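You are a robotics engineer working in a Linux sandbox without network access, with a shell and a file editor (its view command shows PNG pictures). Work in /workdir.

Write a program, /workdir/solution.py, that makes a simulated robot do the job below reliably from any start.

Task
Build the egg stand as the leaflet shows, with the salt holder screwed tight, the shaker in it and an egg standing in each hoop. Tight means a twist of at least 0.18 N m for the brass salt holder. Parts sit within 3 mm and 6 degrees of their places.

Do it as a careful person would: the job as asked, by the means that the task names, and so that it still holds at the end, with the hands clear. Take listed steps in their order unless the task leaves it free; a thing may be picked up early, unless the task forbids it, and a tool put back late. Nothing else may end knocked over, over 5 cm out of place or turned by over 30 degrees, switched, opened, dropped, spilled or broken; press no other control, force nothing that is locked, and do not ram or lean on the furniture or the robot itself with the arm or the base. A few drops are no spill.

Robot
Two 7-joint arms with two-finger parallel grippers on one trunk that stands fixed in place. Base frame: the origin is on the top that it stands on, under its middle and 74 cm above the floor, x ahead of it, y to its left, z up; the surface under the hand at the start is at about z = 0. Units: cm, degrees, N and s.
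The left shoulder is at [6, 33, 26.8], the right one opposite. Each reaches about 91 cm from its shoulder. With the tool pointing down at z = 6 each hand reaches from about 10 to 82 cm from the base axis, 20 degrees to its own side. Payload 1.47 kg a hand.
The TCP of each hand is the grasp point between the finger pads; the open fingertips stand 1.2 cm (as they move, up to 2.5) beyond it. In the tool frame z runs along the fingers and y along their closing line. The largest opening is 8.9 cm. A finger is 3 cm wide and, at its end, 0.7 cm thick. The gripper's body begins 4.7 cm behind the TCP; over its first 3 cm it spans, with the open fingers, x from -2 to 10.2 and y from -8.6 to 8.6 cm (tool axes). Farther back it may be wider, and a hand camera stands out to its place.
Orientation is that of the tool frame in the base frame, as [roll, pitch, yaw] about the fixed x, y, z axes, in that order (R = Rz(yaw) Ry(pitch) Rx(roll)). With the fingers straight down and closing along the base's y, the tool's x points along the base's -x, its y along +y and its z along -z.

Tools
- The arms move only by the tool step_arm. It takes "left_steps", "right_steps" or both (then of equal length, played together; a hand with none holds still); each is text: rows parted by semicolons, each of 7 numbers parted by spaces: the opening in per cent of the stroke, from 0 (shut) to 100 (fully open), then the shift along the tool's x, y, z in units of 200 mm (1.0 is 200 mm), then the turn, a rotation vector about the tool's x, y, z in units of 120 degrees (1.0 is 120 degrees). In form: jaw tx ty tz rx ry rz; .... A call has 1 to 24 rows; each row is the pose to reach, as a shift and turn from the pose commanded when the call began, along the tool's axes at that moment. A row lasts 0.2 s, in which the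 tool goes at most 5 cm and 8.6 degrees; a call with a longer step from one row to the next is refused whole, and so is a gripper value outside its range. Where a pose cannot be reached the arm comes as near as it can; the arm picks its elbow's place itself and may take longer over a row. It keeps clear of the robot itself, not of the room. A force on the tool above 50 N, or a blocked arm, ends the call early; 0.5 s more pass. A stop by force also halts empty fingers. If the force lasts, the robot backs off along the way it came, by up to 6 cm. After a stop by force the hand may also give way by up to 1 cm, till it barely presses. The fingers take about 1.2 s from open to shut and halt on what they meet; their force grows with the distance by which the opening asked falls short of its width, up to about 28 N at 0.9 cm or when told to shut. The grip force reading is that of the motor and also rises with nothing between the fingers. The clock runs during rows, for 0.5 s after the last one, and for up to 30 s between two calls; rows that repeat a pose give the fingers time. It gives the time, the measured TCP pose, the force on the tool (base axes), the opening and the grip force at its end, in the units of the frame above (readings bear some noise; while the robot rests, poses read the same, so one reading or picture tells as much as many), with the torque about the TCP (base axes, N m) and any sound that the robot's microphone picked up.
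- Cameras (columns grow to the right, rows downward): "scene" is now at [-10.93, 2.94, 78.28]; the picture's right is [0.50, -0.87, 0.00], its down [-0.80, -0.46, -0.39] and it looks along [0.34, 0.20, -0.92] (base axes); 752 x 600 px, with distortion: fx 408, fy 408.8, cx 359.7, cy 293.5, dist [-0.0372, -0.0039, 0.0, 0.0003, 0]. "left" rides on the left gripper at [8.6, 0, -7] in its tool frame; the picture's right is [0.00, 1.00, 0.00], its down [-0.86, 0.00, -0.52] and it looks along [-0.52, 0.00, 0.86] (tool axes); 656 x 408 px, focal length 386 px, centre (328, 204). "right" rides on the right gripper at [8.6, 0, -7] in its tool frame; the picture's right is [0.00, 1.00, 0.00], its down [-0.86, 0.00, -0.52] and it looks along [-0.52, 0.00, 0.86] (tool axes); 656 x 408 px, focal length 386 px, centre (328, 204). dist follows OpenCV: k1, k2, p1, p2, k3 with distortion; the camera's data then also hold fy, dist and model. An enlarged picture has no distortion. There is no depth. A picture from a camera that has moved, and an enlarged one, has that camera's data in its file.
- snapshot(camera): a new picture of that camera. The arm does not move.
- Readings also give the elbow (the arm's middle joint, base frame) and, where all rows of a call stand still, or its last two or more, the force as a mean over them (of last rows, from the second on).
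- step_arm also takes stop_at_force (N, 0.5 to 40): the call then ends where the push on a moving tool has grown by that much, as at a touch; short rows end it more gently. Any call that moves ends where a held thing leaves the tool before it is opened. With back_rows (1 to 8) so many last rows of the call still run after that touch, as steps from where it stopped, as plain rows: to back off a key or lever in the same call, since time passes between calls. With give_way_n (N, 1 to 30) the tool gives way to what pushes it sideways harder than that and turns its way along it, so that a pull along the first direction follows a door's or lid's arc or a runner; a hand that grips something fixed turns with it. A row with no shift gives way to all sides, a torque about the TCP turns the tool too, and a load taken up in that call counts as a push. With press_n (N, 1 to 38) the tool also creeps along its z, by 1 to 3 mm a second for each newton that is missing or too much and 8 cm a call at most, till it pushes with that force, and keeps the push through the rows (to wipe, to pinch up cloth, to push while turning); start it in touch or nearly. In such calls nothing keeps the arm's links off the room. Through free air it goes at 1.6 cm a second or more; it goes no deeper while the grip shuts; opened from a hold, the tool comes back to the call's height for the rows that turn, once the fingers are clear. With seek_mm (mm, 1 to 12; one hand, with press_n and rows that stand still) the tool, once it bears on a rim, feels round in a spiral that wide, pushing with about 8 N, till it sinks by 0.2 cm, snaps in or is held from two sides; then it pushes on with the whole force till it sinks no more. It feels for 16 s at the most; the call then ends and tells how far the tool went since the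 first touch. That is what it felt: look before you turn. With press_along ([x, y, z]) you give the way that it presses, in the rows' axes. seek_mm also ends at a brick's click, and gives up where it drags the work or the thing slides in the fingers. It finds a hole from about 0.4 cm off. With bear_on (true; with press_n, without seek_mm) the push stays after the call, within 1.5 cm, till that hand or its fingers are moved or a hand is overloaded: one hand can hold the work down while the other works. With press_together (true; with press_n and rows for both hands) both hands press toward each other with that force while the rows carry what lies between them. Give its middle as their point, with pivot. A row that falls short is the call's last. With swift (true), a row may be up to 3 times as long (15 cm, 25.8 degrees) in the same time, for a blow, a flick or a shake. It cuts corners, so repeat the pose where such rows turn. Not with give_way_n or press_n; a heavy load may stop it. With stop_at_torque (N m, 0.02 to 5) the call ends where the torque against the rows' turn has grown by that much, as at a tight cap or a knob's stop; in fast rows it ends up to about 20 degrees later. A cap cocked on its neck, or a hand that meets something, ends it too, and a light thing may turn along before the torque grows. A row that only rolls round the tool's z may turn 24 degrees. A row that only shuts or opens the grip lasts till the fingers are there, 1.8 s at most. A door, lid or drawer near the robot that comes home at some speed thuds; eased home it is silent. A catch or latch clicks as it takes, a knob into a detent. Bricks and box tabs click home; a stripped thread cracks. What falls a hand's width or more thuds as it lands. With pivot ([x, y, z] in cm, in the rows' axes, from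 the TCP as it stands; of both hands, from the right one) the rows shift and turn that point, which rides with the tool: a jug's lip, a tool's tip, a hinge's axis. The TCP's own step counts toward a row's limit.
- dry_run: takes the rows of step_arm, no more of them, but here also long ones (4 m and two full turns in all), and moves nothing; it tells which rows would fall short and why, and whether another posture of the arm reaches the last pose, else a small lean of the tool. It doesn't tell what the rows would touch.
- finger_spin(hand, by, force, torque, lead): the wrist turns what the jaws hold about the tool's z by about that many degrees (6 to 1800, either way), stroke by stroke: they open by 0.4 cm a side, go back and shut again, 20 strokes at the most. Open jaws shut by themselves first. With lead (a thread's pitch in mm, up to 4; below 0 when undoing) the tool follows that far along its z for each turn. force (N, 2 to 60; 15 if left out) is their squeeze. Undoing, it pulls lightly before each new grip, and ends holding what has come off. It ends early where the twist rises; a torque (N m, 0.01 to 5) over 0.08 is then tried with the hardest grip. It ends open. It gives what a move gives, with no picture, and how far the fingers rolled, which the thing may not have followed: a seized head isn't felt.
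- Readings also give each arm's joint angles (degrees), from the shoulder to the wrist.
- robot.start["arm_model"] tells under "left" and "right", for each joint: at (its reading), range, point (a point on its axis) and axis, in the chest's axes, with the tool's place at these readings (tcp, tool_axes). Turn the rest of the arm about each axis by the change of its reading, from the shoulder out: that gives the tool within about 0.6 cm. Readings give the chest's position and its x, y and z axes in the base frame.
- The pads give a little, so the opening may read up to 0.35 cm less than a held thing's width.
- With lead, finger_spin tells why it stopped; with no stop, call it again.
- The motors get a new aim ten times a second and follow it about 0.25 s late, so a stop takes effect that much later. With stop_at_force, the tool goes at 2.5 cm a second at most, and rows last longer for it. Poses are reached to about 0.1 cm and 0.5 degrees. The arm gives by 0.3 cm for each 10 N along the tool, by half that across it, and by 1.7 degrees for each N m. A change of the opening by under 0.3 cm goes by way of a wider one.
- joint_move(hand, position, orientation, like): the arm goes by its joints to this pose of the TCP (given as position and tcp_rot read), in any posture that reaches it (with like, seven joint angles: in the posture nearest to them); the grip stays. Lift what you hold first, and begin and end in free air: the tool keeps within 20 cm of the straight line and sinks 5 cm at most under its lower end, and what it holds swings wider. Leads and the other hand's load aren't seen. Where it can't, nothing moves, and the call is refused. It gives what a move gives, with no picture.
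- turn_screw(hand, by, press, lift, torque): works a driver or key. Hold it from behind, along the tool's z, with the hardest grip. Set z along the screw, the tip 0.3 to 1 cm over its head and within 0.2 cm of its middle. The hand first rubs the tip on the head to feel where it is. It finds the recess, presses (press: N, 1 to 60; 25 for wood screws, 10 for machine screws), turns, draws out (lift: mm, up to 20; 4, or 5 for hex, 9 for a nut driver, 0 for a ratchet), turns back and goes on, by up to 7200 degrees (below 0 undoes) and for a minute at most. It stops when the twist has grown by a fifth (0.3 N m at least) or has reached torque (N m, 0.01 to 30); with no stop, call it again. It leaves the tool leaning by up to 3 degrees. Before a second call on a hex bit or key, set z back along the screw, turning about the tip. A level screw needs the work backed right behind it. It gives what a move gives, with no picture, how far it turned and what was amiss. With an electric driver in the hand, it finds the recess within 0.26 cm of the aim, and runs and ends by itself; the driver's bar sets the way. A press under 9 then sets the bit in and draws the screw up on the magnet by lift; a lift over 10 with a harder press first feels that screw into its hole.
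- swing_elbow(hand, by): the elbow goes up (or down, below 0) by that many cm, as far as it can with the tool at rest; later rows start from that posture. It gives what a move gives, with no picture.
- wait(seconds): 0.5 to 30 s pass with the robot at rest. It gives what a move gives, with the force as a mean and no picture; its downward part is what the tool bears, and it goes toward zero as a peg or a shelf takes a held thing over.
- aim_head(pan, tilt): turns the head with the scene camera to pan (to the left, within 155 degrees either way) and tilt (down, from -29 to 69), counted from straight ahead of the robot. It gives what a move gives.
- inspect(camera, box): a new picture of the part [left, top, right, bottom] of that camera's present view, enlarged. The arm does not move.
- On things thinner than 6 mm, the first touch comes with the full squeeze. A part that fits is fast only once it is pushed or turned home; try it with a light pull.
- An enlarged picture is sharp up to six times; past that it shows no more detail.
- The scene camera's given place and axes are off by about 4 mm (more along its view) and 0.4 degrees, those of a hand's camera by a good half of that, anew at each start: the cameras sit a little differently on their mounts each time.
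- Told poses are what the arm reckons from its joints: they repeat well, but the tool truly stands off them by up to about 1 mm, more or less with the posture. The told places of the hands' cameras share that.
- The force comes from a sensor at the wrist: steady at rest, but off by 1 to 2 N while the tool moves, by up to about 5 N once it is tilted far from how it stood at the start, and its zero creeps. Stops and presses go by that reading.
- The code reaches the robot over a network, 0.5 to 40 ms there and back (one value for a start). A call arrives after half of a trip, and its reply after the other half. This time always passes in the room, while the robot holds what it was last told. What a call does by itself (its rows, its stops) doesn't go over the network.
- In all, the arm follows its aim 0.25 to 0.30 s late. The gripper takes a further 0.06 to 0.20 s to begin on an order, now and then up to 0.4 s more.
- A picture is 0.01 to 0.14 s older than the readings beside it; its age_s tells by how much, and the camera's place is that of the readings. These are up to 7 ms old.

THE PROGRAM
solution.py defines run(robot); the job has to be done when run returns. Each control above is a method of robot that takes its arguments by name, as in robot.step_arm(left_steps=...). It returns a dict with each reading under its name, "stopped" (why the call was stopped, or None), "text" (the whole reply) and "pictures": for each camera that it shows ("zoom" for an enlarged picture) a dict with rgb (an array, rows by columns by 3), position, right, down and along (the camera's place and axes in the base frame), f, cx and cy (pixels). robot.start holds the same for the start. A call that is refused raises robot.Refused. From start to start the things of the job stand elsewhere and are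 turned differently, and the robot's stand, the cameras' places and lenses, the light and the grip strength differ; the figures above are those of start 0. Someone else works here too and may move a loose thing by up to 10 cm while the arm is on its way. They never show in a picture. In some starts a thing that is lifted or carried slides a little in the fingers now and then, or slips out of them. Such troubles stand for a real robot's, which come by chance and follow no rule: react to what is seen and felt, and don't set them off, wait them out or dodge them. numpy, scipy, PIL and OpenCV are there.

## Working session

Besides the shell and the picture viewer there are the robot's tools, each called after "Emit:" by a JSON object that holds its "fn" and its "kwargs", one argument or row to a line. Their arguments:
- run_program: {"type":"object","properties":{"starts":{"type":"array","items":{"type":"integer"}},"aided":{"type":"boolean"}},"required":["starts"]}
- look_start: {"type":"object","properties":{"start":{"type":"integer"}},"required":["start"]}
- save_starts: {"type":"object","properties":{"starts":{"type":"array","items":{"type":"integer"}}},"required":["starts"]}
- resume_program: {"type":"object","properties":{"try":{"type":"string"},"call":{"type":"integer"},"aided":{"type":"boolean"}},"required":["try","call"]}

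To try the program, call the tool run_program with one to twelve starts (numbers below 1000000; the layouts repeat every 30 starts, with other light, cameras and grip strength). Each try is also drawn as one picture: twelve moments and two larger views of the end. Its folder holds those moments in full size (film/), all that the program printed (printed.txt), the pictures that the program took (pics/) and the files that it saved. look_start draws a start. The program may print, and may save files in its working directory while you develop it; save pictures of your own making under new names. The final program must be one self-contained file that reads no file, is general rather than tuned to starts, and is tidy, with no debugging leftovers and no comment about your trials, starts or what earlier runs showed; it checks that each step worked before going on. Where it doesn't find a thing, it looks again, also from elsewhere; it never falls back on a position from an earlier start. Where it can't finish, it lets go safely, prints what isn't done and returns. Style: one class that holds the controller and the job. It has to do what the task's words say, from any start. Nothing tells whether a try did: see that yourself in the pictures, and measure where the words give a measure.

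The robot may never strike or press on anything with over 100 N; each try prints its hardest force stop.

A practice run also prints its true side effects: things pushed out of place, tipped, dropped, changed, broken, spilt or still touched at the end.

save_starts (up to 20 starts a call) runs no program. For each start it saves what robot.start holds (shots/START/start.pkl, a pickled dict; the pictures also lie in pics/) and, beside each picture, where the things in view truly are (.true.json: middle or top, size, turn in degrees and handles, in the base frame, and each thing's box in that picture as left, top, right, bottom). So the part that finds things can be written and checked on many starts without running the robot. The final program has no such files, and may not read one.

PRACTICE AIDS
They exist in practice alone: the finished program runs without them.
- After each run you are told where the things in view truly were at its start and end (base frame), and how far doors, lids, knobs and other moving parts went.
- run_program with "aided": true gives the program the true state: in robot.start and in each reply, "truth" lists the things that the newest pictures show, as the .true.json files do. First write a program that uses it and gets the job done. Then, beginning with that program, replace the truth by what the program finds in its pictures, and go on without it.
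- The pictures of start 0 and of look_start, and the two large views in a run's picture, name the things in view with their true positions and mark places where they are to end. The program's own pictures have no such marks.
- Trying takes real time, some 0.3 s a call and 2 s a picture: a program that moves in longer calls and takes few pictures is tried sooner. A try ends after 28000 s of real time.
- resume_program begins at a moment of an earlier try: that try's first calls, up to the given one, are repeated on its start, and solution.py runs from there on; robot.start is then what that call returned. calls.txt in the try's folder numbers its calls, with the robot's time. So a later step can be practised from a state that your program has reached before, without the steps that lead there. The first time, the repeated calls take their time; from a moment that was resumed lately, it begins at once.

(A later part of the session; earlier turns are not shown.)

```bash
cd /workdir && cat src/g_job.py src/h_look.py
```

```text
# ---------------------------------------------------------------- the job

# The parts in the leaflet's order: where their undersides go, in the foot's frame, and the height they come in at.
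SPOTS = {"brass stem": [2.2 * UP], "carrier": [5.6 * UP], "black stem": [7.4 * UP], "holder": [12.0 * UP],
         "shaker": [13.7 * UP], "egg": list(HOOP_PLACES + 4.85 * UP)}
ON_ROD = ("brass stem", "carrier", "black stem", "holder")
HOVER = {**dict.fromkeys(ON_ROD, ROD_TOP + 3.0), "shaker": 18.0, "egg": 11.5}
THREAD_PITCH_MM, THREAD_START, TIGHT = 1.25, 12.65, 0.28
TALL, CLUTTER = 27.0, 2.7
GIVE = 0.02
SURVEY_HEIGHT = 47.0
SURVEY = {"left": [(42, 48, -90), (12, 60, -90), (42, 18, -90), (18, 14, -60)],
          "right": [(18, -12, 60), (42, -6, 90), (40, -36, 90)]}
SWIVELS = np.array([0.0, 35.0, -35.0, 70.0, -70.0])


class EggStandBuilder:
    """Drives the two arms, one at a time, and builds the stand. A step that fails raises RuntimeError."""

    def __init__(self, robot):
        self.robot = robot
        self.now = dict(robot.start)
        chest = np.array(self.now["chest position"], float)
        self.arms = [Record(name=hand, chain=arm_chain(self.now["arm_model"][hand], chest), mount=np.zeros(6), wood=None,
                            opening=FULL_OPENING, aim=None, held=None, puts=0, way_out=[], parked=False) for hand in HANDS]
        self.leaflet = None
        self.stand = None
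        self.fitted = []        # parts on the stand, in the foot's frame
        self.loose = []         # parts still to be fitted
        self.tight = False
        self.doubt = None       # a place that needs another look
        self.refuted = []       # sightings that a close look did not bear out
        self.shunned = []       # tool poses that did not work out
        self.surveys = 0
        self.tall = np.zeros(MAP.shape[:2], bool)
        self.to_tall = np.zeros(MAP.shape[:2])
        self.to_clutter = np.zeros(MAP.shape[:2])

    # ------------------------------------------------------------ moving

    def call(self, arm, control, **arguments):
        """Uses one control of the robot and checks that nothing slipped; gives why it stopped early, or None."""
        reply = getattr(self.robot, control)(**arguments)
        self.now.update(reply)
        if arm.held is not None and self.reading(arm, "width") < arm.opening + 0.12:
            lost, arm.held, arm.aim = from_frame(arm.held, *self.pose(arm)), None, None
            self.doubt = lost.origin
            raise RuntimeError(f"the {lost.kind} slipped out of the fingers")
        return reply["stopped"]

    def reading(self, arm, name):
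        return np.array(self.now[f"{arm.name}_{name}"], float)

    def pose(self, arm):
        axes = Rotation.from_euler("xyz", self.reading(arm, "tcp_rot"), degrees=True).as_matrix()
        return self.reading(arm, "position"), axes

    def felt(self, arm):
        """The force on a resting tool."""
        self.call(arm, "wait", seconds=0.5)
        return self.reading(arm, "force")

    def other(self, arm):
        return self.arms[arm is self.arms[0]]

    def aim(self, arm):
        """The pose last commanded, or the measured one where the arm did not get there."""
        tcp, tool = self.pose(arm)
        if arm.aim is None or np.linalg.norm(arm.aim[0] - tcp) > 0.5 or np.trace(arm.aim[1].T @ tool) < 2.998:
            arm.aim = (tcp, tool)
        return arm.aim

    def rows(self, arm, places, tool, step):
        """Rows for straight moves through places, turning to tool on the first leg; and the pose of each."""
        start, axes = self.aim(arm)
        twist = np.zeros(3) if tool is None else Rotation.from_matrix(axes.T @ tool).as_rotvec(degrees=True)
        rows = [np.zeros(6)]
        for place in np.atleast_2d(places):
            leg = np.concatenate([axes.T @ (place - start), twist]) - rows[-1]
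            count = max(1, math.ceil(max(np.linalg.norm(leg[:3]) / step, np.linalg.norm(leg[3:]) / 5)))
            rows += list(rows[-1] + np.linspace(0, leg, count + 1)[1:])
        jaw = 100 * arm.opening / FULL_OPENING
        texts = [" ".join(f"{v:.6f}" for v in (jaw, *row[:3] / 20, *row[3:] / 120)) for row in rows[1:]]
        return texts, [(start + axes @ row[:3], axes @ turn(row[3:])) for row in rows[1:]]

    def glide(self, arm, places, tool=None, step=2.0, **limits):
        """Moves in straight lines through places; tells whether it got there without a stop."""
        for place in np.atleast_2d(places):
            while True:
                rows, poses = self.rows(arm, place, tool, step)
                stopped = self.call(arm, "step_arm", **{f"{arm.name}_steps": "; ".join(rows[:24])}, **limits)
                arm.aim = None if stopped else poses[:24][-1]
                if stopped or np.linalg.norm(self.pose(arm)[0] - arm.aim[0]) > 1.0:
                    return False
                if len(rows) <= 24:
                    break
        return True

    def set_jaws(self, arm, opening):
        arm.opening = min(opening, FULL_OPENING)
        row = f"{100 * arm.opening / FULL_OPENING:.5f} 0 0 0 0 0 0"
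        self.call(arm, "step_arm", **{f"{arm.name}_steps": "; ".join([row] * 3)})

    def can_glide(self, arm, places, tool):
        rows = "; ".join(self.rows(arm, places, tool, 4.0)[0])
        return "fall short" not in self.robot.dry_run(**{f"{arm.name}_steps": rows})["text"]

    def withdraw(self, arm):
        """Goes back up the way that the hand came down."""
        while arm.way_out:
            if arm.way_out[0][2] > self.pose(arm)[0][2]:
                self.glide(arm, arm.way_out[0])
            del arm.way_out[0]

    # ------------------------------------------------------------ keeping clear

    def on_stand(self):
        return [from_frame(thing, self.stand.origin, self.stand.axes) for thing in self.fitted]

    def things(self):
        return self.loose + ([] if self.stand is None else [self.stand] + self.on_stand())

    def room_gap(self, arm, balls, ignore=None):
        """Least distance from the balls of each pose to all that stands about, the other arm included."""
        columns = robot_columns() + [c for thing in self.things() if thing is not ignore for c in thing_columns(thing)]
        gap = column_gap(balls, columns)
        if self.leaflet is not None:
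            gap = np.minimum(gap, leaflet_gap(balls, self.leaflet) - 1.0)
        cells, z, radius = map_cell(balls), balls[..., 2], balls[..., 3]
        tall = np.hypot(self.to_tall[cells], (z - TALL).clip(0)) - radius
        low = np.minimum(np.hypot(self.to_clutter[cells], (z - CLUTTER).clip(0)), z - 0.3) - radius
        other = self.other(arm)
        tcp, tool, joints, _ = forward(other.chain, self.reading(other, "joint angles"))
        other_arm = np.concatenate([link_balls(joints), placed(BODY_BALLS[8:], tcp, tool)], 1)
        return np.min([gap, tall.min(1), np.where(radius > 0.9, low, 99.0).min(1), gap_between(balls, other_arm) - 2.0], 0)

    def arm_gap(self, arm, postures):
        """Least distance from the links to the room, and from the hand to its own upper arm."""
        tcp, tool, joints, _ = forward(arm.chain, postures)
        links = link_balls(joints)
        own = gap_between(np.concatenate([placed(BODY_BALLS[8:], tcp, tool), links[:, -1:]], 1), links[:, :3])
        return np.minimum(self.room_gap(arm, links[:, 3:]), own)

    def rate(self, arm, paths, tools, opening, ignore=None):
        """The cost of each straight path of the tool (inf if it can't be done), and the best posture to begin it."""
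        count, stops = paths.shape[:2]
        balls = placed(hand_balls(opening), paths.reshape(-1, 3), np.repeat(tools, stops, 0))
        gap = self.room_gap(arm, balls, ignore).reshape(count, stops).min(1)
        costs, postures = np.full(count, np.inf), np.zeros((count, 7))
        free = np.flatnonzero(gap > 0.0)
        if len(free) == 0:
            return costs, postures
        index, swivel = np.repeat(free, len(SWIVELS)), np.tile(SWIVELS, len(free))
        first, good = postures_for(arm.chain, paths[index, 0], tools[index], swivel)
        last, also = inverse(arm.chain, paths[index, -1], tools[index], first, rounds=10)
        link_gap = np.minimum(self.arm_gap(arm, first), self.arm_gap(arm, last))
        room = np.minimum(joint_room(arm.chain, first), joint_room(arm.chain, last))
        stretch = np.maximum(first[:, 3], last[:, 3])
        cost = (0.5 / (gap[index].clip(0, 2.0) + 0.1) + ramp(link_gap, 5.0, 0.0) + 2 * ramp(room, 25.0, 3.0)
                + 2 * ramp(stretch, 135.0, 165.0) + np.abs(swivel) / 140
                + np.abs(first - self.reading(arm, "joint angles")).max(1) / 900)
        cost[~good | ~also | (link_gap < 0.0) | (room < 3.0) | (np.abs(last - first).max(1) > 60.0)] = np.inf
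        best = cost.reshape(-1, len(SWIVELS)).argmin(1) + len(SWIVELS) * np.arange(len(free))
        costs[free], postures[free] = cost[best], first[best]
        for name, tcp, tool in self.shunned:
            near = (np.linalg.norm(paths[:, -1] - tcp, axis=1) < 3.0) & (np.einsum("nij,ij->n", tools, tool) > 2.85)
            costs += 3.0 * near * (name == arm.name)
        return costs, postures

    def way_is_clear(self, arm, way):
        """Whether the arm keeps clear while its joints go evenly through these postures."""
        legs = [np.linspace(a, b, 2 + int(np.abs(b - a) @ [0.6, 0.6, 0.4, 0.5, 0.2, 0.2, 0.1])) for a, b in zip(way, way[1:])]
        postures = np.concatenate(legs)
        tcp, tool, _, _ = forward(arm.chain, postures)
        balls = hand_balls(float(self.reading(arm, "width")))
        if arm.held is not None:
            balls = np.concatenate([balls, thing_balls(arm.held)])
        balls = placed(balls, tcp, tool)
        gap = np.minimum(self.room_gap(arm, balls), self.arm_gap(arm, postures) + 1.0)
        gone = np.append(0.0, np.cumsum(np.linalg.norm(np.diff(balls[..., :3], axis=0), axis=-1).max(1)))
        wanted = np.minimum(np.minimum(gap[0], 1.5) + 0.05 * gone, np.minimum(gap[-1], 1.5) + 0.05 * (gone[-1] - gone))
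        return bool(np.all(gap > np.minimum(wanted - 0.3, 2.0)))

    def find_way(self, arm, goal):
        """Postures that lead to goal, as low and direct as is clear; None if there is no way."""
        start = self.reading(arm, "joint angles")
        if self.way_is_clear(arm, [start, goal]):
            return [start, goal]
        ends = []
        for posture in (start, goal):
            tcp, tool, _, _ = forward(arm.chain, posture)
            out = unit((tcp - arm.chain.points[0]) * [1, 1, 0])
            shifts = [(0, 5), (0, 11), (0, 18), (0, 27), (8, 3), (8, 12), (-8, 12), (-8, 22), (12, 27), (-16, 30)]
            places = np.concatenate([tcp + a * out + z * UP for a, z in shifts])
            raised, reached = inverse(arm.chain, places, np.repeat(tool, len(places), 0), np.tile(posture, (len(places), 1)))
            usable = reached & (joint_room(arm.chain, raised) > 2.0)
            ends.append([(0.0, [])] + [(math.hypot(*shift), [q]) for shift, q, ok in zip(shifts, raised, usable)
                                       if ok and self.way_is_clear(arm, [posture, q])])
        ways = sorted(((a + b, up + down) for a, up in ends[0] for b, down in ends[1]), key=lambda way: way[0])
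        for folded in (False, True):
            for _, vias in ways:
                way = [start] + vias + [goal]
                if folded and len(vias) == 2:
                    way[2:2] = [np.array([via[0], 0, 0, 110, 0, 70, via[6]]) for via in vias]
                if (len(vias) == 2 or not folded) and self.way_is_clear(arm, way):
                    return way
        return None

    def travel(self, arm, goal, tcp, tool):
        """Goes by the joints to a pose, in the posture goal; tells whether it got there."""
        way = self.find_way(arm, goal)
        if way is None:
            return False
        arm.parked = False
        postures = np.concatenate([np.linspace(a, b, 2 + int(np.abs(b - a)[:6].max() / 60))[1:] for a, b in zip(way, way[1:])])
        places, frames, _, _ = forward(arm.chain, postures)
        places[-1], frames[-1] = tcp, tool
        for place, frame, posture in zip(places, frames, postures):
            try:
                if self.call(arm, "joint_move", hand=arm.name, position=place.tolist(), like=posture.tolist(),
                             orientation=Rotation.from_matrix(frame).as_euler("xyz", degrees=True).tolist()):
                    arm.aim = None
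                    return False
            except self.robot.Refused:
                return False
            arm.aim = (place, frame)
        return True

    def go_to_any(self, arm, tcps, tools, costs, postures):
        """Goes to the cheapest of some rated poses that it can; gives its index, or None if none is reached."""
        costs = costs.copy()
        for _ in range(5):
            best = int(np.argmin(costs))
            if not np.isfinite(costs[best]):
                break
            if self.travel(arm, postures[best], tcps[best], tools[best]):
                return best
            costs += 3.0 * (np.abs(postures - postures[best]).max(1) < 35.0)
            costs[best] = np.inf
        return None

    def reach_any(self, arm, tcps, tools, extra):
        costs, postures = self.rate(arm, tcps[:, None], tools, float(self.reading(arm, "width")))
        return self.go_to_any(arm, tcps, tools, costs + extra, postures)

    def park(self, arm):
        """Takes an arm out of the way, high up at its own side."""
        if not arm.parked:
            side = SIDE[arm.name]
            places = np.array([[21.0, side * 75, 40.0], [26.0, side * 70, 44.0], [18.0, side * 68, 48.0]])
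            if self.reach_any(arm, places, tool_axes(side * np.array([-20.0, -40.0, -90.0])), np.array([0, 2, 3])) is None:
                raise RuntimeError(f"the {arm.name} arm finds no way out")
            arm.parked = True

    # ------------------------------------------------------------ looking

    def picture(self, arm, around=None, radius=0.0):
        """A new picture of a hand's camera, enlarged to radius around a place if one is given."""
        tcp, tool = self.pose(arm)
        if around is None:
            picture = self.robot.snapshot(camera=arm.name)["pictures"][arm.name]
        else:
            camera = Record(eye=tcp + tool @ CAMERA_PLACE, axes=tool @ CAMERA_AXES, f=CAMERA_FOCAL, centre=CAMERA_SIZE / 2)
            share = 2 * radius * CAMERA_FOCAL / np.linalg.norm(around - camera.eye) / CAMERA_SIZE[1]
            size = CAMERA_SIZE * np.clip(share, 0.25, 1.0)
            corner = np.clip(project(camera, around) - size / 2, 0, CAMERA_SIZE - size)
            box = [int(round(v)) for v in (*corner, *corner + size)]
            picture = self.robot.inspect(camera=arm.name, box=box)["pictures"]["zoom"]
        view = make_view(picture, tcp, tool, float(self.reading(arm, "width")), arm.mount)
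        view.arm = arm
        if arm.wood is not None:
            paint(view, arm.wood)
        return view

    def clear_picture(self, arm, *zoom):
        """A new picture, without what lies behind the held thing."""
        view = self.picture(arm, *zoom)
        return view if arm.held is None else past(view, thing_balls(from_frame(arm.held, view.tcp, view.tool)))

    def views_of(self, target, distance, tilts, count=3, arms=None, radius=None):
        """Pictures of a place from several sides, enlarged to radius if one is given."""
        tools = tool_axes(*(a.ravel() for a in np.meshgrid(np.arange(0.0, 360.0, 15.0), tilts)))
        ways, views = tools @ CAMERA_AXES[:, 2], []
        tcps = target - distance * ways - tools @ CAMERA_PLACE
        lines = target - ways[:, None] * np.linspace(6.0, distance, 10)[:, None]
        lines = np.concatenate([lines, np.full((*lines.shape[:2], 1), 0.8)], -1)
        for arm in arms or sorted(self.arms, key=lambda a: a.parked):
            if len(views) >= min(count, 2) or self.other(arm).held is not None:
                break
            self.park(self.other(arm))
            hidden = self.room_gap(arm, lines) < 0.0
            while len(views) < count:
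                apart = np.min([np.full(len(ways), 50.0)] + [angle_between(ways, target - view.eye) for view in views], 0)
                if self.reach_any(arm, tcps, tools, np.where(apart < 12.0, np.inf, (50.0 - apart) / 5 + 5 * hidden)) is None:
                    break
                views.append(self.clear_picture(arm, *(() if radius is None else (target, radius))))
        if not views:
            raise RuntimeError("no hand can look at the place")
        return views

    def overview(self):
        """Pictures of the whole table from above, from other places each time."""
        views, aside = [], 7.0 * heading(137.0 * self.surveys) * (self.surveys > 0)
        self.surveys += 1
        for arm in sorted(self.arms, key=lambda a: a.parked):
            self.park(self.other(arm))
            if arm.opening < FULL_OPENING:
                self.set_jaws(arm, FULL_OPENING)
            taken = []
            for x, y, yaw in SURVEY[arm.name]:
                tools = tool_axes(yaw + np.array([0.0, 15.0, -15.0]), 31.0)
                tcps = aside + [x, y, SURVEY_HEIGHT] - tools @ CAMERA_PLACE
                if self.reach_any(arm, tcps, tools, np.array([0, 3, 3])) is not None:
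                    taken.append(self.picture(arm))
            if arm.wood is None and taken:
                arm.wood = table_colour(taken)
                for view in taken:
                    paint(view, arm.wood)
            views += taken
        return views

    def get_bearings(self):
        """Finds the foot and the leaflet, maps the table, puts the cameras right and notes the parts."""
        for arm in self.arms:
            self.glide(arm, self.pose(arm)[0] * [1, 1, 0] + 40.0 * UP, step=4.0)
        views, feet = [], []
        while self.leaflet is None:
            if self.surveys == 3:
                raise RuntimeError("the foot and its leaflet are not to be seen")
            views += self.overview()
            feet = [foot for foot in find_things(views, ["foot"], None) if foot.score > 0.55]
            self.leaflet = find_leaflet(views, feet[0].origin) if feet else None
        self.stand = feet[0]
        self.note_things(views)
        self.map_table(views)
        for arm in sorted(self.arms, key=lambda a: a.parked):
            self.calibrate(arm)
        for view in views:
            set_mount(view, view.arm.mount)
        self.note_things(views)
        if self.unseen():
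            self.survey(views)

    def calibrate(self, arm):
        """Finds how a hand's camera sits on its mount, from pictures of the foot all round."""
        for _ in range(3):
            views = self.views_of(self.stand.origin + 11.7 * UP, 16.7, [0.0], arms=[arm])
            origin, support = self.stand.origin, 0.0
            for reach in (1.5, 0.4):
                origin, _, support = fit_shape(views, PARTS["foot"].bodies, origin, self.stand.axes,
                                               [1, 1, 0.02, 0, 0, 0], reach, mount=arm.mount)
            if support > 0.7 and len(views) > 1:
                self.stand.origin = origin
                return
            arm.mount[:] = 0.0
            self.find_stand(self.views_of(self.stand.origin, 40.0, [15.0, 31.0], arms=[arm]))
        print(f"The {arm.name} camera could not be checked against the foot.")

    def map_table(self, views):
        """Notes where other things stand on the table; those away from the job's parts are taken to be tall."""
        bare, seen = bare_table(views)
        covered = (bare < 0.5) | ~seen
        self.to_clutter = MAP_CELL * ndimage.distance_transform_edt(
            ~ndimage.binary_opening(covered & ~self.near_parts(1.5), iterations=2))
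        back, side, _ = np.moveaxis((MAP - self.leaflet.origin) @ self.leaflet.axes, -1, 0)
        covered &= (back < -3.0) | (np.abs(side) > LEAFLET_WIDTH / 2 + 12.0)
        covered &= flat_distance(MAP[..., None, :], np.vstack([SHOULDERS, np.zeros(3)])).min(-1) > 13.0
        self.tall = covered & (MAP[..., 0] > -6.0)
        self.clear_tall()

    def near_parts(self, reach):
        return np.any([flat_distance(MAP, middle_of(thing)) < PARTS[thing.kind].radius + reach for thing in self.things()], 0)

    def clear_tall(self):
        self.tall = ndimage.binary_opening(self.tall & ~self.near_parts(14.0), iterations=8)
        self.to_tall = MAP_CELL * ndimage.distance_transform_edt(~self.tall) if self.tall.any() else np.full(MAP.shape[:2], 99.0)

    def wanted(self, kind):
        """How many parts of a kind are not on the stand yet."""
        return len(SPOTS[kind]) - sum(thing.kind == kind for thing in self.fitted)

    def unseen(self):
        """Whether some part is neither on the stand, nor in a hand, nor known to lie about."""
        known = [thing.kind for thing in self.loose + [arm.held for arm in self.arms] if thing is not None]
        return any(known.count(kind) < self.wanted(kind) for kind in SPOTS)

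    def note_things(self, views, kept=(), least=0.3):
        """Renews the list of loose parts from some views, besides those kept."""
        for view in views:
            blank_out(view, [thing for thing in self.on_stand() if thing.kind != "carrier"])
        found = find_things(views, [kind for kind in SPOTS if self.wanted(kind)], self.leaflet)
        for thing in found:
            thing.score *= 0.8 ** sum(other.kind == thing.kind and overlap(thing, other) for other in self.refuted)
        found = [thing for thing in found if thing.score > least and not any(overlap(thing, other) for other in kept)]
        self.loose = []
        for thing in sorted([*kept, *found], key=lambda thing: -thing.score):
            if thing.score > 0.65 or sum(other.kind == thing.kind for other in self.loose) < self.wanted(thing.kind):
                self.loose.append(thing)

    def survey(self, views=()):
        """Looks over the whole table again."""
        views = [*views, *self.overview()]
        self.find_stand(views)
        self.note_things(views, [thing for thing in self.loose if middle_of(thing)[2] > 5.0])
        self.clear_tall()

    def look_again(self, kind):
        """Looks from several sides at the place in doubt, and over the table if a part stays unseen."""
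        place, self.doubt = self.doubt * [1, 1, 0], None
        holding = any(arm.held is not None for arm in self.arms)
        views = self.views_of(place, 38.0, [10.0, 20.0, 31.0])
        if flat_distance(place, self.stand.origin) < 20.0 and self.find_stand(views) and not holding:
            self.loose = [thing for thing in self.loose if middle_of(thing)[2] < 5.0]
            for seat in self.seats(kind):
                self.review(views, kind, seat.spot)
        if not holding:
            kept = [t for t in self.loose if flat_distance(middle_of(t), place) > 14.0 or middle_of(t)[2] > 5.0]
            self.note_things(views, kept, least=0.55)
            self.clear_tall()
            if self.unseen():
                self.survey()

    def stand_bodies(self):
        """The foot and all that is on it, as bodies in the foot's frame."""
        return PARTS["foot"].bodies + [Record(**{**vars(body), "at": body.at + thing.origin})
                                       for thing in self.fitted for body in PARTS[thing.kind].bodies]

    def fit_stand(self, views, origin):
        """Notes how the stand stands near origin, if the views bear it out; tells whether they do."""
        bodies, spin = self.stand_bodies(), 3.0 * (self.wanted("carrier") == 0)
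        spread, origin = [0.3, 0.3, 0.08, 0, 0, spin], origin * [1, 1, 0]
        fit = fit_shape(views, bodies, origin, self.stand.axes, spread, 0.35)
        if fit[2] < 0.65:
            twists = np.arange(-27.0, 30.0, 6.0)[:, None] * UP if spin else [np.zeros(3)]
            fit = max(fit, search_shape(views, bodies, origin, self.stand.axes, twists, 1.5, spread), key=lambda f: f[2])
        if fit[2] > 0.45:
            self.stand.origin, self.stand.axes = fit[:2]
        return fit[2] > 0.45

    def find_stand(self, views):
        """Finds the stand in views from some way off, even if it has been moved; tells whether it did."""
        views = sorted(views, key=lambda view: angle_between(self.stand.origin - view.eye, view.axes[:, 2]))[:3]
        if self.fit_stand(views, self.stand.origin):
            return True
        for view in views:
            shift, _ = best_shift(view, PARTS["foot"].bodies[:1], self.stand.origin, self.stand.axes, 11.0)
            if self.fit_stand(views, on_level(view, project(view, self.stand.origin) + shift, 0.0)):
                return True
        return False

    def check_stand(self, view):
        if view.arm.held is not None:
            view = past(view, thing_balls(from_frame(view.arm.held, view.tcp, view.tool)))
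        if not self.fit_stand([view], self.stand.origin):
            self.doubt = self.stand.origin
            raise RuntimeError("the stand is not where it was")

    def check_grip(self, arm, view):
        """Finds how the held thing sits in the fingers now; tells whether the view shows it."""
        held = from_frame(arm.held, view.tcp, view.tool)
        bodies, at, spin = PARTS[held.kind].bodies, GRIPS[held.kind].at, 3.0 * (held.kind == "carrier")
        fit = fit_shape([view], bodies, held.origin, held.axes, [0.2, 0.05, 0.1, 0.7, 2.0, spin], 0.25, view.tool, at)
        if fit[2] < 0.85:
            twists = [pitch * view.tool[:, 1] + yaw * held.axes[:, 2] for pitch in (0, -7, 7, -14, 14, -22, 22)
                      for yaw in (range(-24, 25, 6) if spin and abs(pitch) < 10 else [0])]
            slid = search_shape([view], bodies, held.origin, held.axes, twists, 1.0, [0.4, 0.05, 0.4, 2.0, 5.0, spin], view.tool, at)
            fit = slid if slid[2] > fit[2] + 0.06 else fit
        if fit[2] > 0.4:
            arm.held = in_frame(Record(kind=held.kind, origin=fit[0], axes=fit[1]), view.tcp, view.tool)
        return fit[2] > 0.4

    def review(self, views, kind, spot):
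        """Looks for a part at a spot of the stand and notes it as fitted, or as loose if it sits badly."""
        due = Record(kind=kind, origin=self.stand.origin + self.stand.axes @ spot, axes=self.stand.axes)
        others = [ball for thing in self.on_stand() if thing.kind != "carrier" and thing.origin[2] > 7.0 - 3.0 * (kind == "egg")
                  and (kind == "egg" or kind == "shaker") for ball in thing_balls(thing)]
        views, bodies = [past(view, others) for view in views], PARTS[kind].bodies
        lean = {"egg": 8.0, "shaker": 2.0, "holder": 2.0}.get(kind, 0.0)
        spread = [0.15, 0.15, 0.3, lean, lean, 3.0 * (kind == "carrier")]
        fit = fit_shape(views, bodies, due.origin, due.axes, spread, 0.5, pivot=2.0)
        if kind == "carrier" and fit[2] < 0.65:
            twists = np.arange(-27.0, 30.0, 6.0)[:, None] * UP
            fit = max(fit, search_shape(views, bodies, due.origin, due.axes, twists, 0.3, spread), key=lambda f: f[2])
        seen = Record(kind=kind, origin=fit[0], axes=fit[1], support=fit[2])
        colour = float(likeness(views, seen, apart=False)[0])
        seen.score = math.sqrt(seen.support) * colour
        off = np.linalg.norm(middle_of(seen) - middle_of(due))
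        if seen.score > 0.45 and seen.support > 0.4 and off < 0.35 and tilt_of(seen) < 4.0 and (kind != "holder" or self.tight):
            if kind == "carrier":
                self.stand.axes = seen.axes
            self.fitted.append(Record(kind=kind, origin=spot, axes=np.eye(3)))
        elif kind in ("egg", "shaker", "holder") and seen.score > 0.45:
            self.loose.append(seen)
        return seen
```

```bash
cd /workdir && cat src/i_work.py
```

```text
    # ------------------------------------------------------------ planning

    def seats(self, kind):
        """The places on the stand where a part of this kind is still wanted."""
        return [Record(place=self.stand.origin + self.stand.axes @ spot, hover=HOVER[kind], spot=spot) for spot in SPOTS[kind]
                if all(np.linalg.norm(spot - thing.origin) > 1.0 for thing in self.fitted)]

    def table_seats(self, kind, near):
        """Some bare places on the table, with room round them, to set a part down on."""
        room = np.min([self.to_clutter, self.to_tall - 6.0]
                      + [flat_distance(MAP, middle_of(thing)) - PARTS[thing.kind].radius - 3.0 * (thing is self.stand)
                         for thing in self.things()], 0) - PARTS[kind].radius
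        handy = (MAP[..., 0] > 16.0) & (MAP[..., 0] < 48.0) & (np.abs(MAP[..., 1]) < 58.0) & (room > 2.0)
        score = handy * (20.0 + room.clip(0, 7.0) - flat_distance(MAP, near) / 8 - np.abs(MAP[..., 0] - 30.0) / 5)
        return [Record(place=place, hover=7.0, spot=None) for _, place in peaks(score, 1.0, 4.0, 5)]

    def rate_placing(self, arm, held, seat):
        """Ways to lower a held thing onto a seat, each from a pose that shows it: paths, tool frames, costs, postures."""
        held = footing(held) if seat.spot is None else held
        tools = upright_frames(held, bearing(self.stand.axes[:, 0]))
        paths = (seat.place - tools @ held.origin)[:, None] + np.linspace(seat.hover - seat.place[2], 0.0, 6)[:, None] * UP
        target = np.array([*seat.place[:2], ROD_TOP - 1.0 if seat.hover > ROD_TOP else seat.place[2]])
        paths = np.concatenate([(paths[:, 0] + aimed_shift(paths[:, 0], tools, target))[:, None], paths], 1)
        return (paths, tools, *self.rate(arm, paths, tools, GRIPS[held.kind].width + 0.7))

    def grips(self, thing, suits):
        """All ways to grip a thing that are in reach and that suit, the easiest first."""
        options = []
        for pose in [thing] + [flipped(thing)] * ("stem" in thing.kind and tilt_of(thing) > 60.0):
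            tools = grip_frames(pose)
            paths = approach_paths(grip_places(pose, tools), tools)
            helds = [in_frame(pose, path[-1], tool) for path, tool in zip(paths, tools)]
            good = np.flatnonzero([suits(held) for held in helds])
            for arm, margin, extra in ((arm, *way) for arm in self.arms for way in ((1.6, 0.0), (0.8, 1.5)) if len(good)):
                opening = GRIPS[thing.kind].width + margin
                costs, postures = self.rate(arm, paths[good], tools[good], opening, ignore=thing)
                costs += angle_between(-tools[good, :, 2], UP) / 30 + ramp(tools[good, 2, 0], 0.0, -0.5) / 2
                options += [Record(arm=arm, thing=thing, pose=pose, held=helds[i], path=paths[i], tool=tools[i], opening=opening,
                                   posture=posture, cost=cost + extra + 0.4 * arm.parked)
                            for i, cost, posture in zip(good, costs, postures) if np.isfinite(cost)]
        return sorted(options, key=lambda option: option.cost)

    def plan(self, thing, seats, suits):
        """The best way to take a thing so that it can be put on one of the seats, or None."""
        best, placing = None, {}
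        for option in self.grips(thing, suits) if seats else ():
            if best is not None and option.cost + 0.3 > best.cost:
                break
            key = (option.arm.name, *np.round(8 * option.held.axes[:, 2]))
            if key not in placing:
                placing[key] = min(self.rate_placing(option.arm, option.held, seat)[2].min() for seat in seats)
            option.cost += placing[key] + min(steepness(option.held), 90.0) / 90
            if np.isfinite(option.cost) and (best is None or option.cost < best.cost):
                best = option
        return best

    def choose(self, kind):
        """A plan to take a part of this kind: straight to the stand if that can be, else to a better place on the table."""
        things = sorted((t for t in self.loose if t.kind == kind), key=lambda t: (middle_of(t)[2] < 5.0, -t.score))
        plans = []
        for thing in things:
            plans += filter(None, [self.plan(thing, self.seats(kind), grip_suits)])
            if plans and (plans[-1].cost < 5.0 or middle_of(thing)[2] > 5.0):
                break
        for thing in things if all(plan.cost > 9.0 for plan in plans) else ():
            plan = self.plan(thing, self.table_seats(kind, thing.origin), lambda held: steepness(held) < 65.0 or tilt_of(thing) > 120.0)
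            if plan is not None:
                plan.cost += 4.0
                plans.append(plan)
                break
        if not plans:
            self.doubt = things[0].origin if things else self.stand.origin
            raise RuntimeError(f"there is no way to take the {kind}" if things else f"the {kind} is not to be seen")
        return min(plans, key=lambda plan: plan.cost)

    # ------------------------------------------------------------ picking

    def refute(self, thing):
        self.loose = [other for other in self.loose if other is not thing]
        self.refuted.append(thing)
        self.doubt = middle_of(thing)
        raise RuntimeError(f"the {thing.kind} is not where it was seen")

    def study(self, thing):
        """Finds from close by how a thing lies or leans."""
        seen = examine(self.views_of(middle_of(thing), 19.0, [-15.0, 0.0, 15.0], radius=PARTS[thing.kind].radius + 2.5), thing)
        if seen.score < 0.4:
            self.refute(thing)
        vars(thing).update(vars(seen), studied=True)

    def sight(self, view, plan):
        """Checks in a close view that a thing is as the plan has it, and notes what differs; tells whether the plan holds."""
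        thing = plan.thing
        seen = locate([view], [plan.pose])
        if seen is None or seen.score < 0.45:
            self.refute(thing)
        if thing.kind == "egg" and not getattr(thing, "studied", False):
            free = settle([view], seen, 0.3, free=True)
            seen = free if tilt_of(free) > 8.0 and free.support > seen.support else seen
        shift = np.linalg.norm(middle_of(seen) - middle_of(thing))
        vars(thing).update(vars(seen), studied=getattr(thing, "studied", False) and shift < 0.8)
        return shift < 0.8 and (thing.studied or tilt_of(thing) < 1.0)

    def fetch(self, kind):
        """Takes a part of this kind in hand, or learns what it needs to try again."""
        plan = self.choose(kind)
        arm, thing, grip = plan.arm, plan.thing, GRIPS[kind]
        if tilt_of(thing) > 1.0 and not getattr(thing, "studied", False):
            return self.study(thing)
        self.park(self.other(arm))
        self.set_jaws(arm, plan.opening)
        self.shunned.append((arm.name, plan.path[-1], plan.tool))
        if not self.travel(arm, plan.posture, plan.path[0], plan.tool):
            return None
        before = plan.pose.axes
        if not self.sight(self.picture(arm), plan):
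            del self.shunned[-1]
            return None
        tool = thing.axes @ before.T @ plan.tool
        path = approach_paths(grip_places(thing, tool[None]), tool[None])[0]
        if not self.can_glide(arm, path, tool):
            return None
        self.glide(arm, path[0], tool)
        arm.way_out, self.doubt = [path[-2], path[0]], middle_of(thing)
        if not self.glide(arm, path[-2:], tool, step=0.5, stop_at_force=5.0):
            if np.linalg.norm(self.pose(arm)[0] - path[-1]) > 0.5:
                raise RuntimeError(f"the hand met something on its way to the {kind}")
            self.glide(arm, self.pose(arm)[0] + 0.1 * UP)
        del self.shunned[-1]
        self.set_jaws(arm, grip.width - grip.squeeze)
        if not arm.opening + 0.2 < self.reading(arm, "width") < grip.width + 0.4:
            self.set_jaws(arm, plan.opening)
            raise RuntimeError(f"the fingers did not close on the {kind}")
        arm.held, arm.puts, self.doubt = in_frame(thing, *self.pose(arm)), 0, None
        arm.held.origin[1] -= (arm.held.origin + grip.at * arm.held.axes[:, 2])[1]
        self.loose = [other for other in self.loose if other is not thing]
        self.withdraw(arm)
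        return None

    # ------------------------------------------------------------ placing

    def carry(self, arm, seats):
        """Brings the held thing over the easiest of some seats; gives that seat and the way down, or None."""
        rated = [self.rate_placing(arm, arm.held, seat) for seat in seats]
        paths, tools, costs, postures = (np.concatenate(column) for column in zip(*rated))
        best = self.go_to_any(arm, paths[:, 0], tools, costs, postures)
        return None if best is None else (seats[best * len(seats) // len(paths)], paths[best])

    def base(self, arm, on_table):
        return footing(arm.held) if on_table else arm.held

    def lower(self, arm, place, height, step, force):
        """Brings the held thing, upright over a place, to where its underside is at height; tells whether it met nothing."""
        held, tool = self.base(arm, place[2] < 1.0), self.aim(arm)[1]
        tool = shortest_turn(tool @ held.axes[:, 2], UP) @ tool
        return self.glide(arm, [*place[:2], height] - tool @ held.origin, tool, step, stop_at_force=force)

    def underside(self, arm, place):
        return from_frame(self.base(arm, place[2] < 1.0), *self.pose(arm)).origin[2]

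    def ease_down(self, arm, place, unloaded, height, enough, step, force):
        """Lowers toward height till the underside is below enough; after each touch place gives way to the push."""
        for again in range(5):
            self.lower(arm, place, height, step, force + again)
            if self.underside(arm, place) < enough:
                return
            push = self.felt(arm) - unloaded
            place[:2] += GIVE * push[:2].clip(-5.0, 5.0)
            self.check_grip(arm, self.picture(arm))
            if self.underside(arm, place) < enough:
                return
            self.lower(arm, place, self.underside(arm, place) + 0.08, 0.1, 10.0)
        raise RuntimeError(f"the {arm.held.kind} does not go down")

    def come_over(self, arm, place, hover, height):
        """Brings the held thing over a place and down to height, and checks its grip there; gives the force at rest."""
        arm.way_out = [self.pose(arm)[0] + 2.0 * UP]
        clear = self.lower(arm, place, hover, 1.0, 6.0)
        arm.way_out.insert(0, self.pose(arm)[0])
        clear = clear and self.lower(arm, place, height, 0.5, 5.0)
        self.check_grip(arm, self.picture(arm))
        if not (clear and self.lower(arm, place, height, 0.2, 5.0)):
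            raise RuntimeError(f"the hand met something while it brought the {arm.held.kind}")
        return self.felt(arm)

    def release(self, arm):
        """Lets go and goes straight up; gives the thing as it was left."""
        thing, arm.held = from_frame(arm.held, *self.pose(arm)), None
        self.set_jaws(arm, GRIPS[thing.kind].width + 0.7)
        return thing

    def put(self, arm):
        """Puts the held part on the stand, or on the table if its grip is of no use for that."""
        kind, planned = arm.held.kind, arm.held
        arm.puts += 1
        way = self.carry(arm, self.seats(kind)) if arm.puts <= 3 and grip_suits(planned) else None
        if way is None:
            return self.set_down(arm)
        seat, path = way
        view = self.picture(arm)
        if not self.check_grip(arm, view):
            return self.set_down(arm)
        self.check_stand(view)
        place = self.stand.origin + self.stand.axes @ seat.spot
        if (not grip_suits(arm.held) or angle_between(planned.axes[:, 2], arm.held.axes[:, 2]) > 4.0
                or np.linalg.norm(place - seat.place) > 0.6):
            return None
        self.shunned.append((arm.name, path[-1], view.tool))
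        unloaded = self.come_over(arm, place, seat.hover, ROD_TOP + 0.6 if kind in ON_ROD else {"shaker": 16.2, "egg": 6.2}[kind])
        if kind == "holder":
            if not grip_suits(arm.held):
                return self.withdraw(arm)
            self.ease_down(arm, place, unloaded, place[2], THREAD_START, 0.08, 3.0)
            self.screw(arm)
        else:
            if kind in ON_ROD:
                self.ease_down(arm, place, unloaded, ROD_TOP - 0.9, ROD_TOP - 0.5, 0.1, 6.0)
                place[:2] += GIVE * (self.felt(arm) - unloaded)[:2].clip(-5.0, 5.0)
            if kind != "egg":
                self.ease_down(arm, place, unloaded, place[2] + 0.6, place[2] + 0.9, 0.4, 7.0)
            self.ease_down(arm, place, unloaded, place[2] - 0.5, place[2] + 0.3, 0.08, 2.0)
            left = self.release(arm)
            if kind == "carrier":
                self.stand.axes = turn(bearing(left.axes[:, 0]) * UP)
        del self.shunned[-1]
        self.withdraw(arm)
        self.confirm(arm, kind, seat.spot)
        return None

    def screw(self, arm):
        """Turns the holder down its thread till the wrist feels that it is tight."""
        arm.held, stopped = None, None
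        for _ in range(6):
            stopped = self.call(arm, "finger_spin", hand=arm.name, by=720, lead=THREAD_PITCH_MM, torque=TIGHT, force=15)
            if stopped:
                break
        self.tight = "torque asked for" in (stopped or "")
        arm.aim, arm.opening = None, float(self.reading(arm, "width"))

    def confirm(self, arm, kind, spot):
        """Checks that a part just let go sits on the stand as it should."""
        self.doubt, count = self.stand.origin, len(self.fitted)
        views, loose = [self.picture(arm)], list(self.loose)
        for _ in range(2):
            self.loose = list(loose)
            self.fit_stand(views, self.stand.origin)
            seen = self.review(views, kind, spot)
            if len(self.fitted) > count or len(views) > 1:
                break
            views = self.views_of(middle_of(seen), 19.0, [-15.0, 0.0])
        if len(self.fitted) == count and len(self.loose) == len(loose):
            raise RuntimeError(f"the {kind} is not in its place")
        self.doubt = None

    def set_down(self, arm):
        """Stands or lays the held thing on a bare place of the table."""
        seats = self.table_seats(arm.held.kind, self.pose(arm)[0])
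        way = self.carry(arm, seats) if seats else None
        if way is None:
            raise RuntimeError(f"there is no room to set the {arm.held.kind} down")
        place = way[0].place.copy()
        self.check_grip(arm, self.picture(arm))
        unloaded = self.come_over(arm, place, way[0].hover, 1.5)
        self.ease_down(arm, place, unloaded, -0.6, 0.4, 0.1, 2.0)
        thing = self.release(arm)
        pose = resting_poses(thing.kind, middle_of(thing), bearing(thing.axes[:, 0]))[0] if tilt_of(thing) < 20.0 else thing
        self.loose.append(Record(**vars(pose), score=1.0))
        self.withdraw(arm)

    # ------------------------------------------------------------ the whole job

    def install(self, kind):
        """Brings one more part of this kind to the stand, trying again after whatever goes wrong."""
        wanted, setbacks = self.wanted(kind), 0
        for _ in range(40):
            try:
                for arm in self.arms:
                    self.withdraw(arm)
                holding = [arm for arm in self.arms if arm.held is not None]
                if self.doubt is not None:
                    self.look_again(kind)
                elif holding:
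                    self.put(holding[0])
                else:
                    self.fetch(kind)
            except (RuntimeError, self.robot.Refused) as setback:
                print(f"Setback: {setback}.")
                setbacks += 1
            if self.wanted(kind) < wanted:
                return
            if setbacks > 10:
                break
        raise RuntimeError(f"the {kind} could not be fitted")

    def inspect_stand(self):
        """Looks at the finished stand from all sides, and takes off the list what does not sit well."""
        views = self.views_of(self.stand.origin + 9.0 * UP, 25.0, [-15.0, 0.0], count=4)
        self.find_stand(views)
        for thing in [thing for thing in self.fitted if thing.kind in ("egg", "shaker")]:
            self.fitted = [other for other in self.fitted if other is not thing]
            self.review(views, thing.kind, thing.origin)
        if self.unseen():
            self.doubt = self.stand.origin

    def let_go(self):
        """Leaves both hands empty and out of the way."""
        for arm in sorted(self.arms, key=lambda a: a.parked):
            for step in (self.withdraw, self.set_down, self.lay_down, self.withdraw, self.park):
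                try:
                    if arm.held is not None or step in (self.withdraw, self.park):
                        step(arm)
                except (RuntimeError, self.robot.Refused) as setback:
                    print(f"Setback: {setback}.")

    def lay_down(self, arm):
        """Lowers the held thing where it is till it rests on something, and lets go."""
        tcp = self.pose(arm)[0]
        arm.way_out = [tcp + 2.0 * UP]
        self.glide(arm, tcp * [1, 1, 0], step=0.3, stop_at_force=4.0)
        self.release(arm)

    def build(self):
        try:
            self.get_bearings()
            for _ in range(4):
                for kind in SPOTS:
                    while self.wanted(kind):
                        self.install(kind)
                self.inspect_stand()
                if not any(self.wanted(kind) for kind in SPOTS):
                    break
        except (RuntimeError, self.robot.Refused) as reason:
            print(f"Giving up: {reason}.")
        self.let_go()
        left = [f"{self.wanted(kind)} x {kind}" for kind in SPOTS if self.wanted(kind)]
        print(f"Not fitted: {', '.join(left)}." if left else "The egg stand is built.")


def run(robot):
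    EggStandBuilder(robot).build()
```

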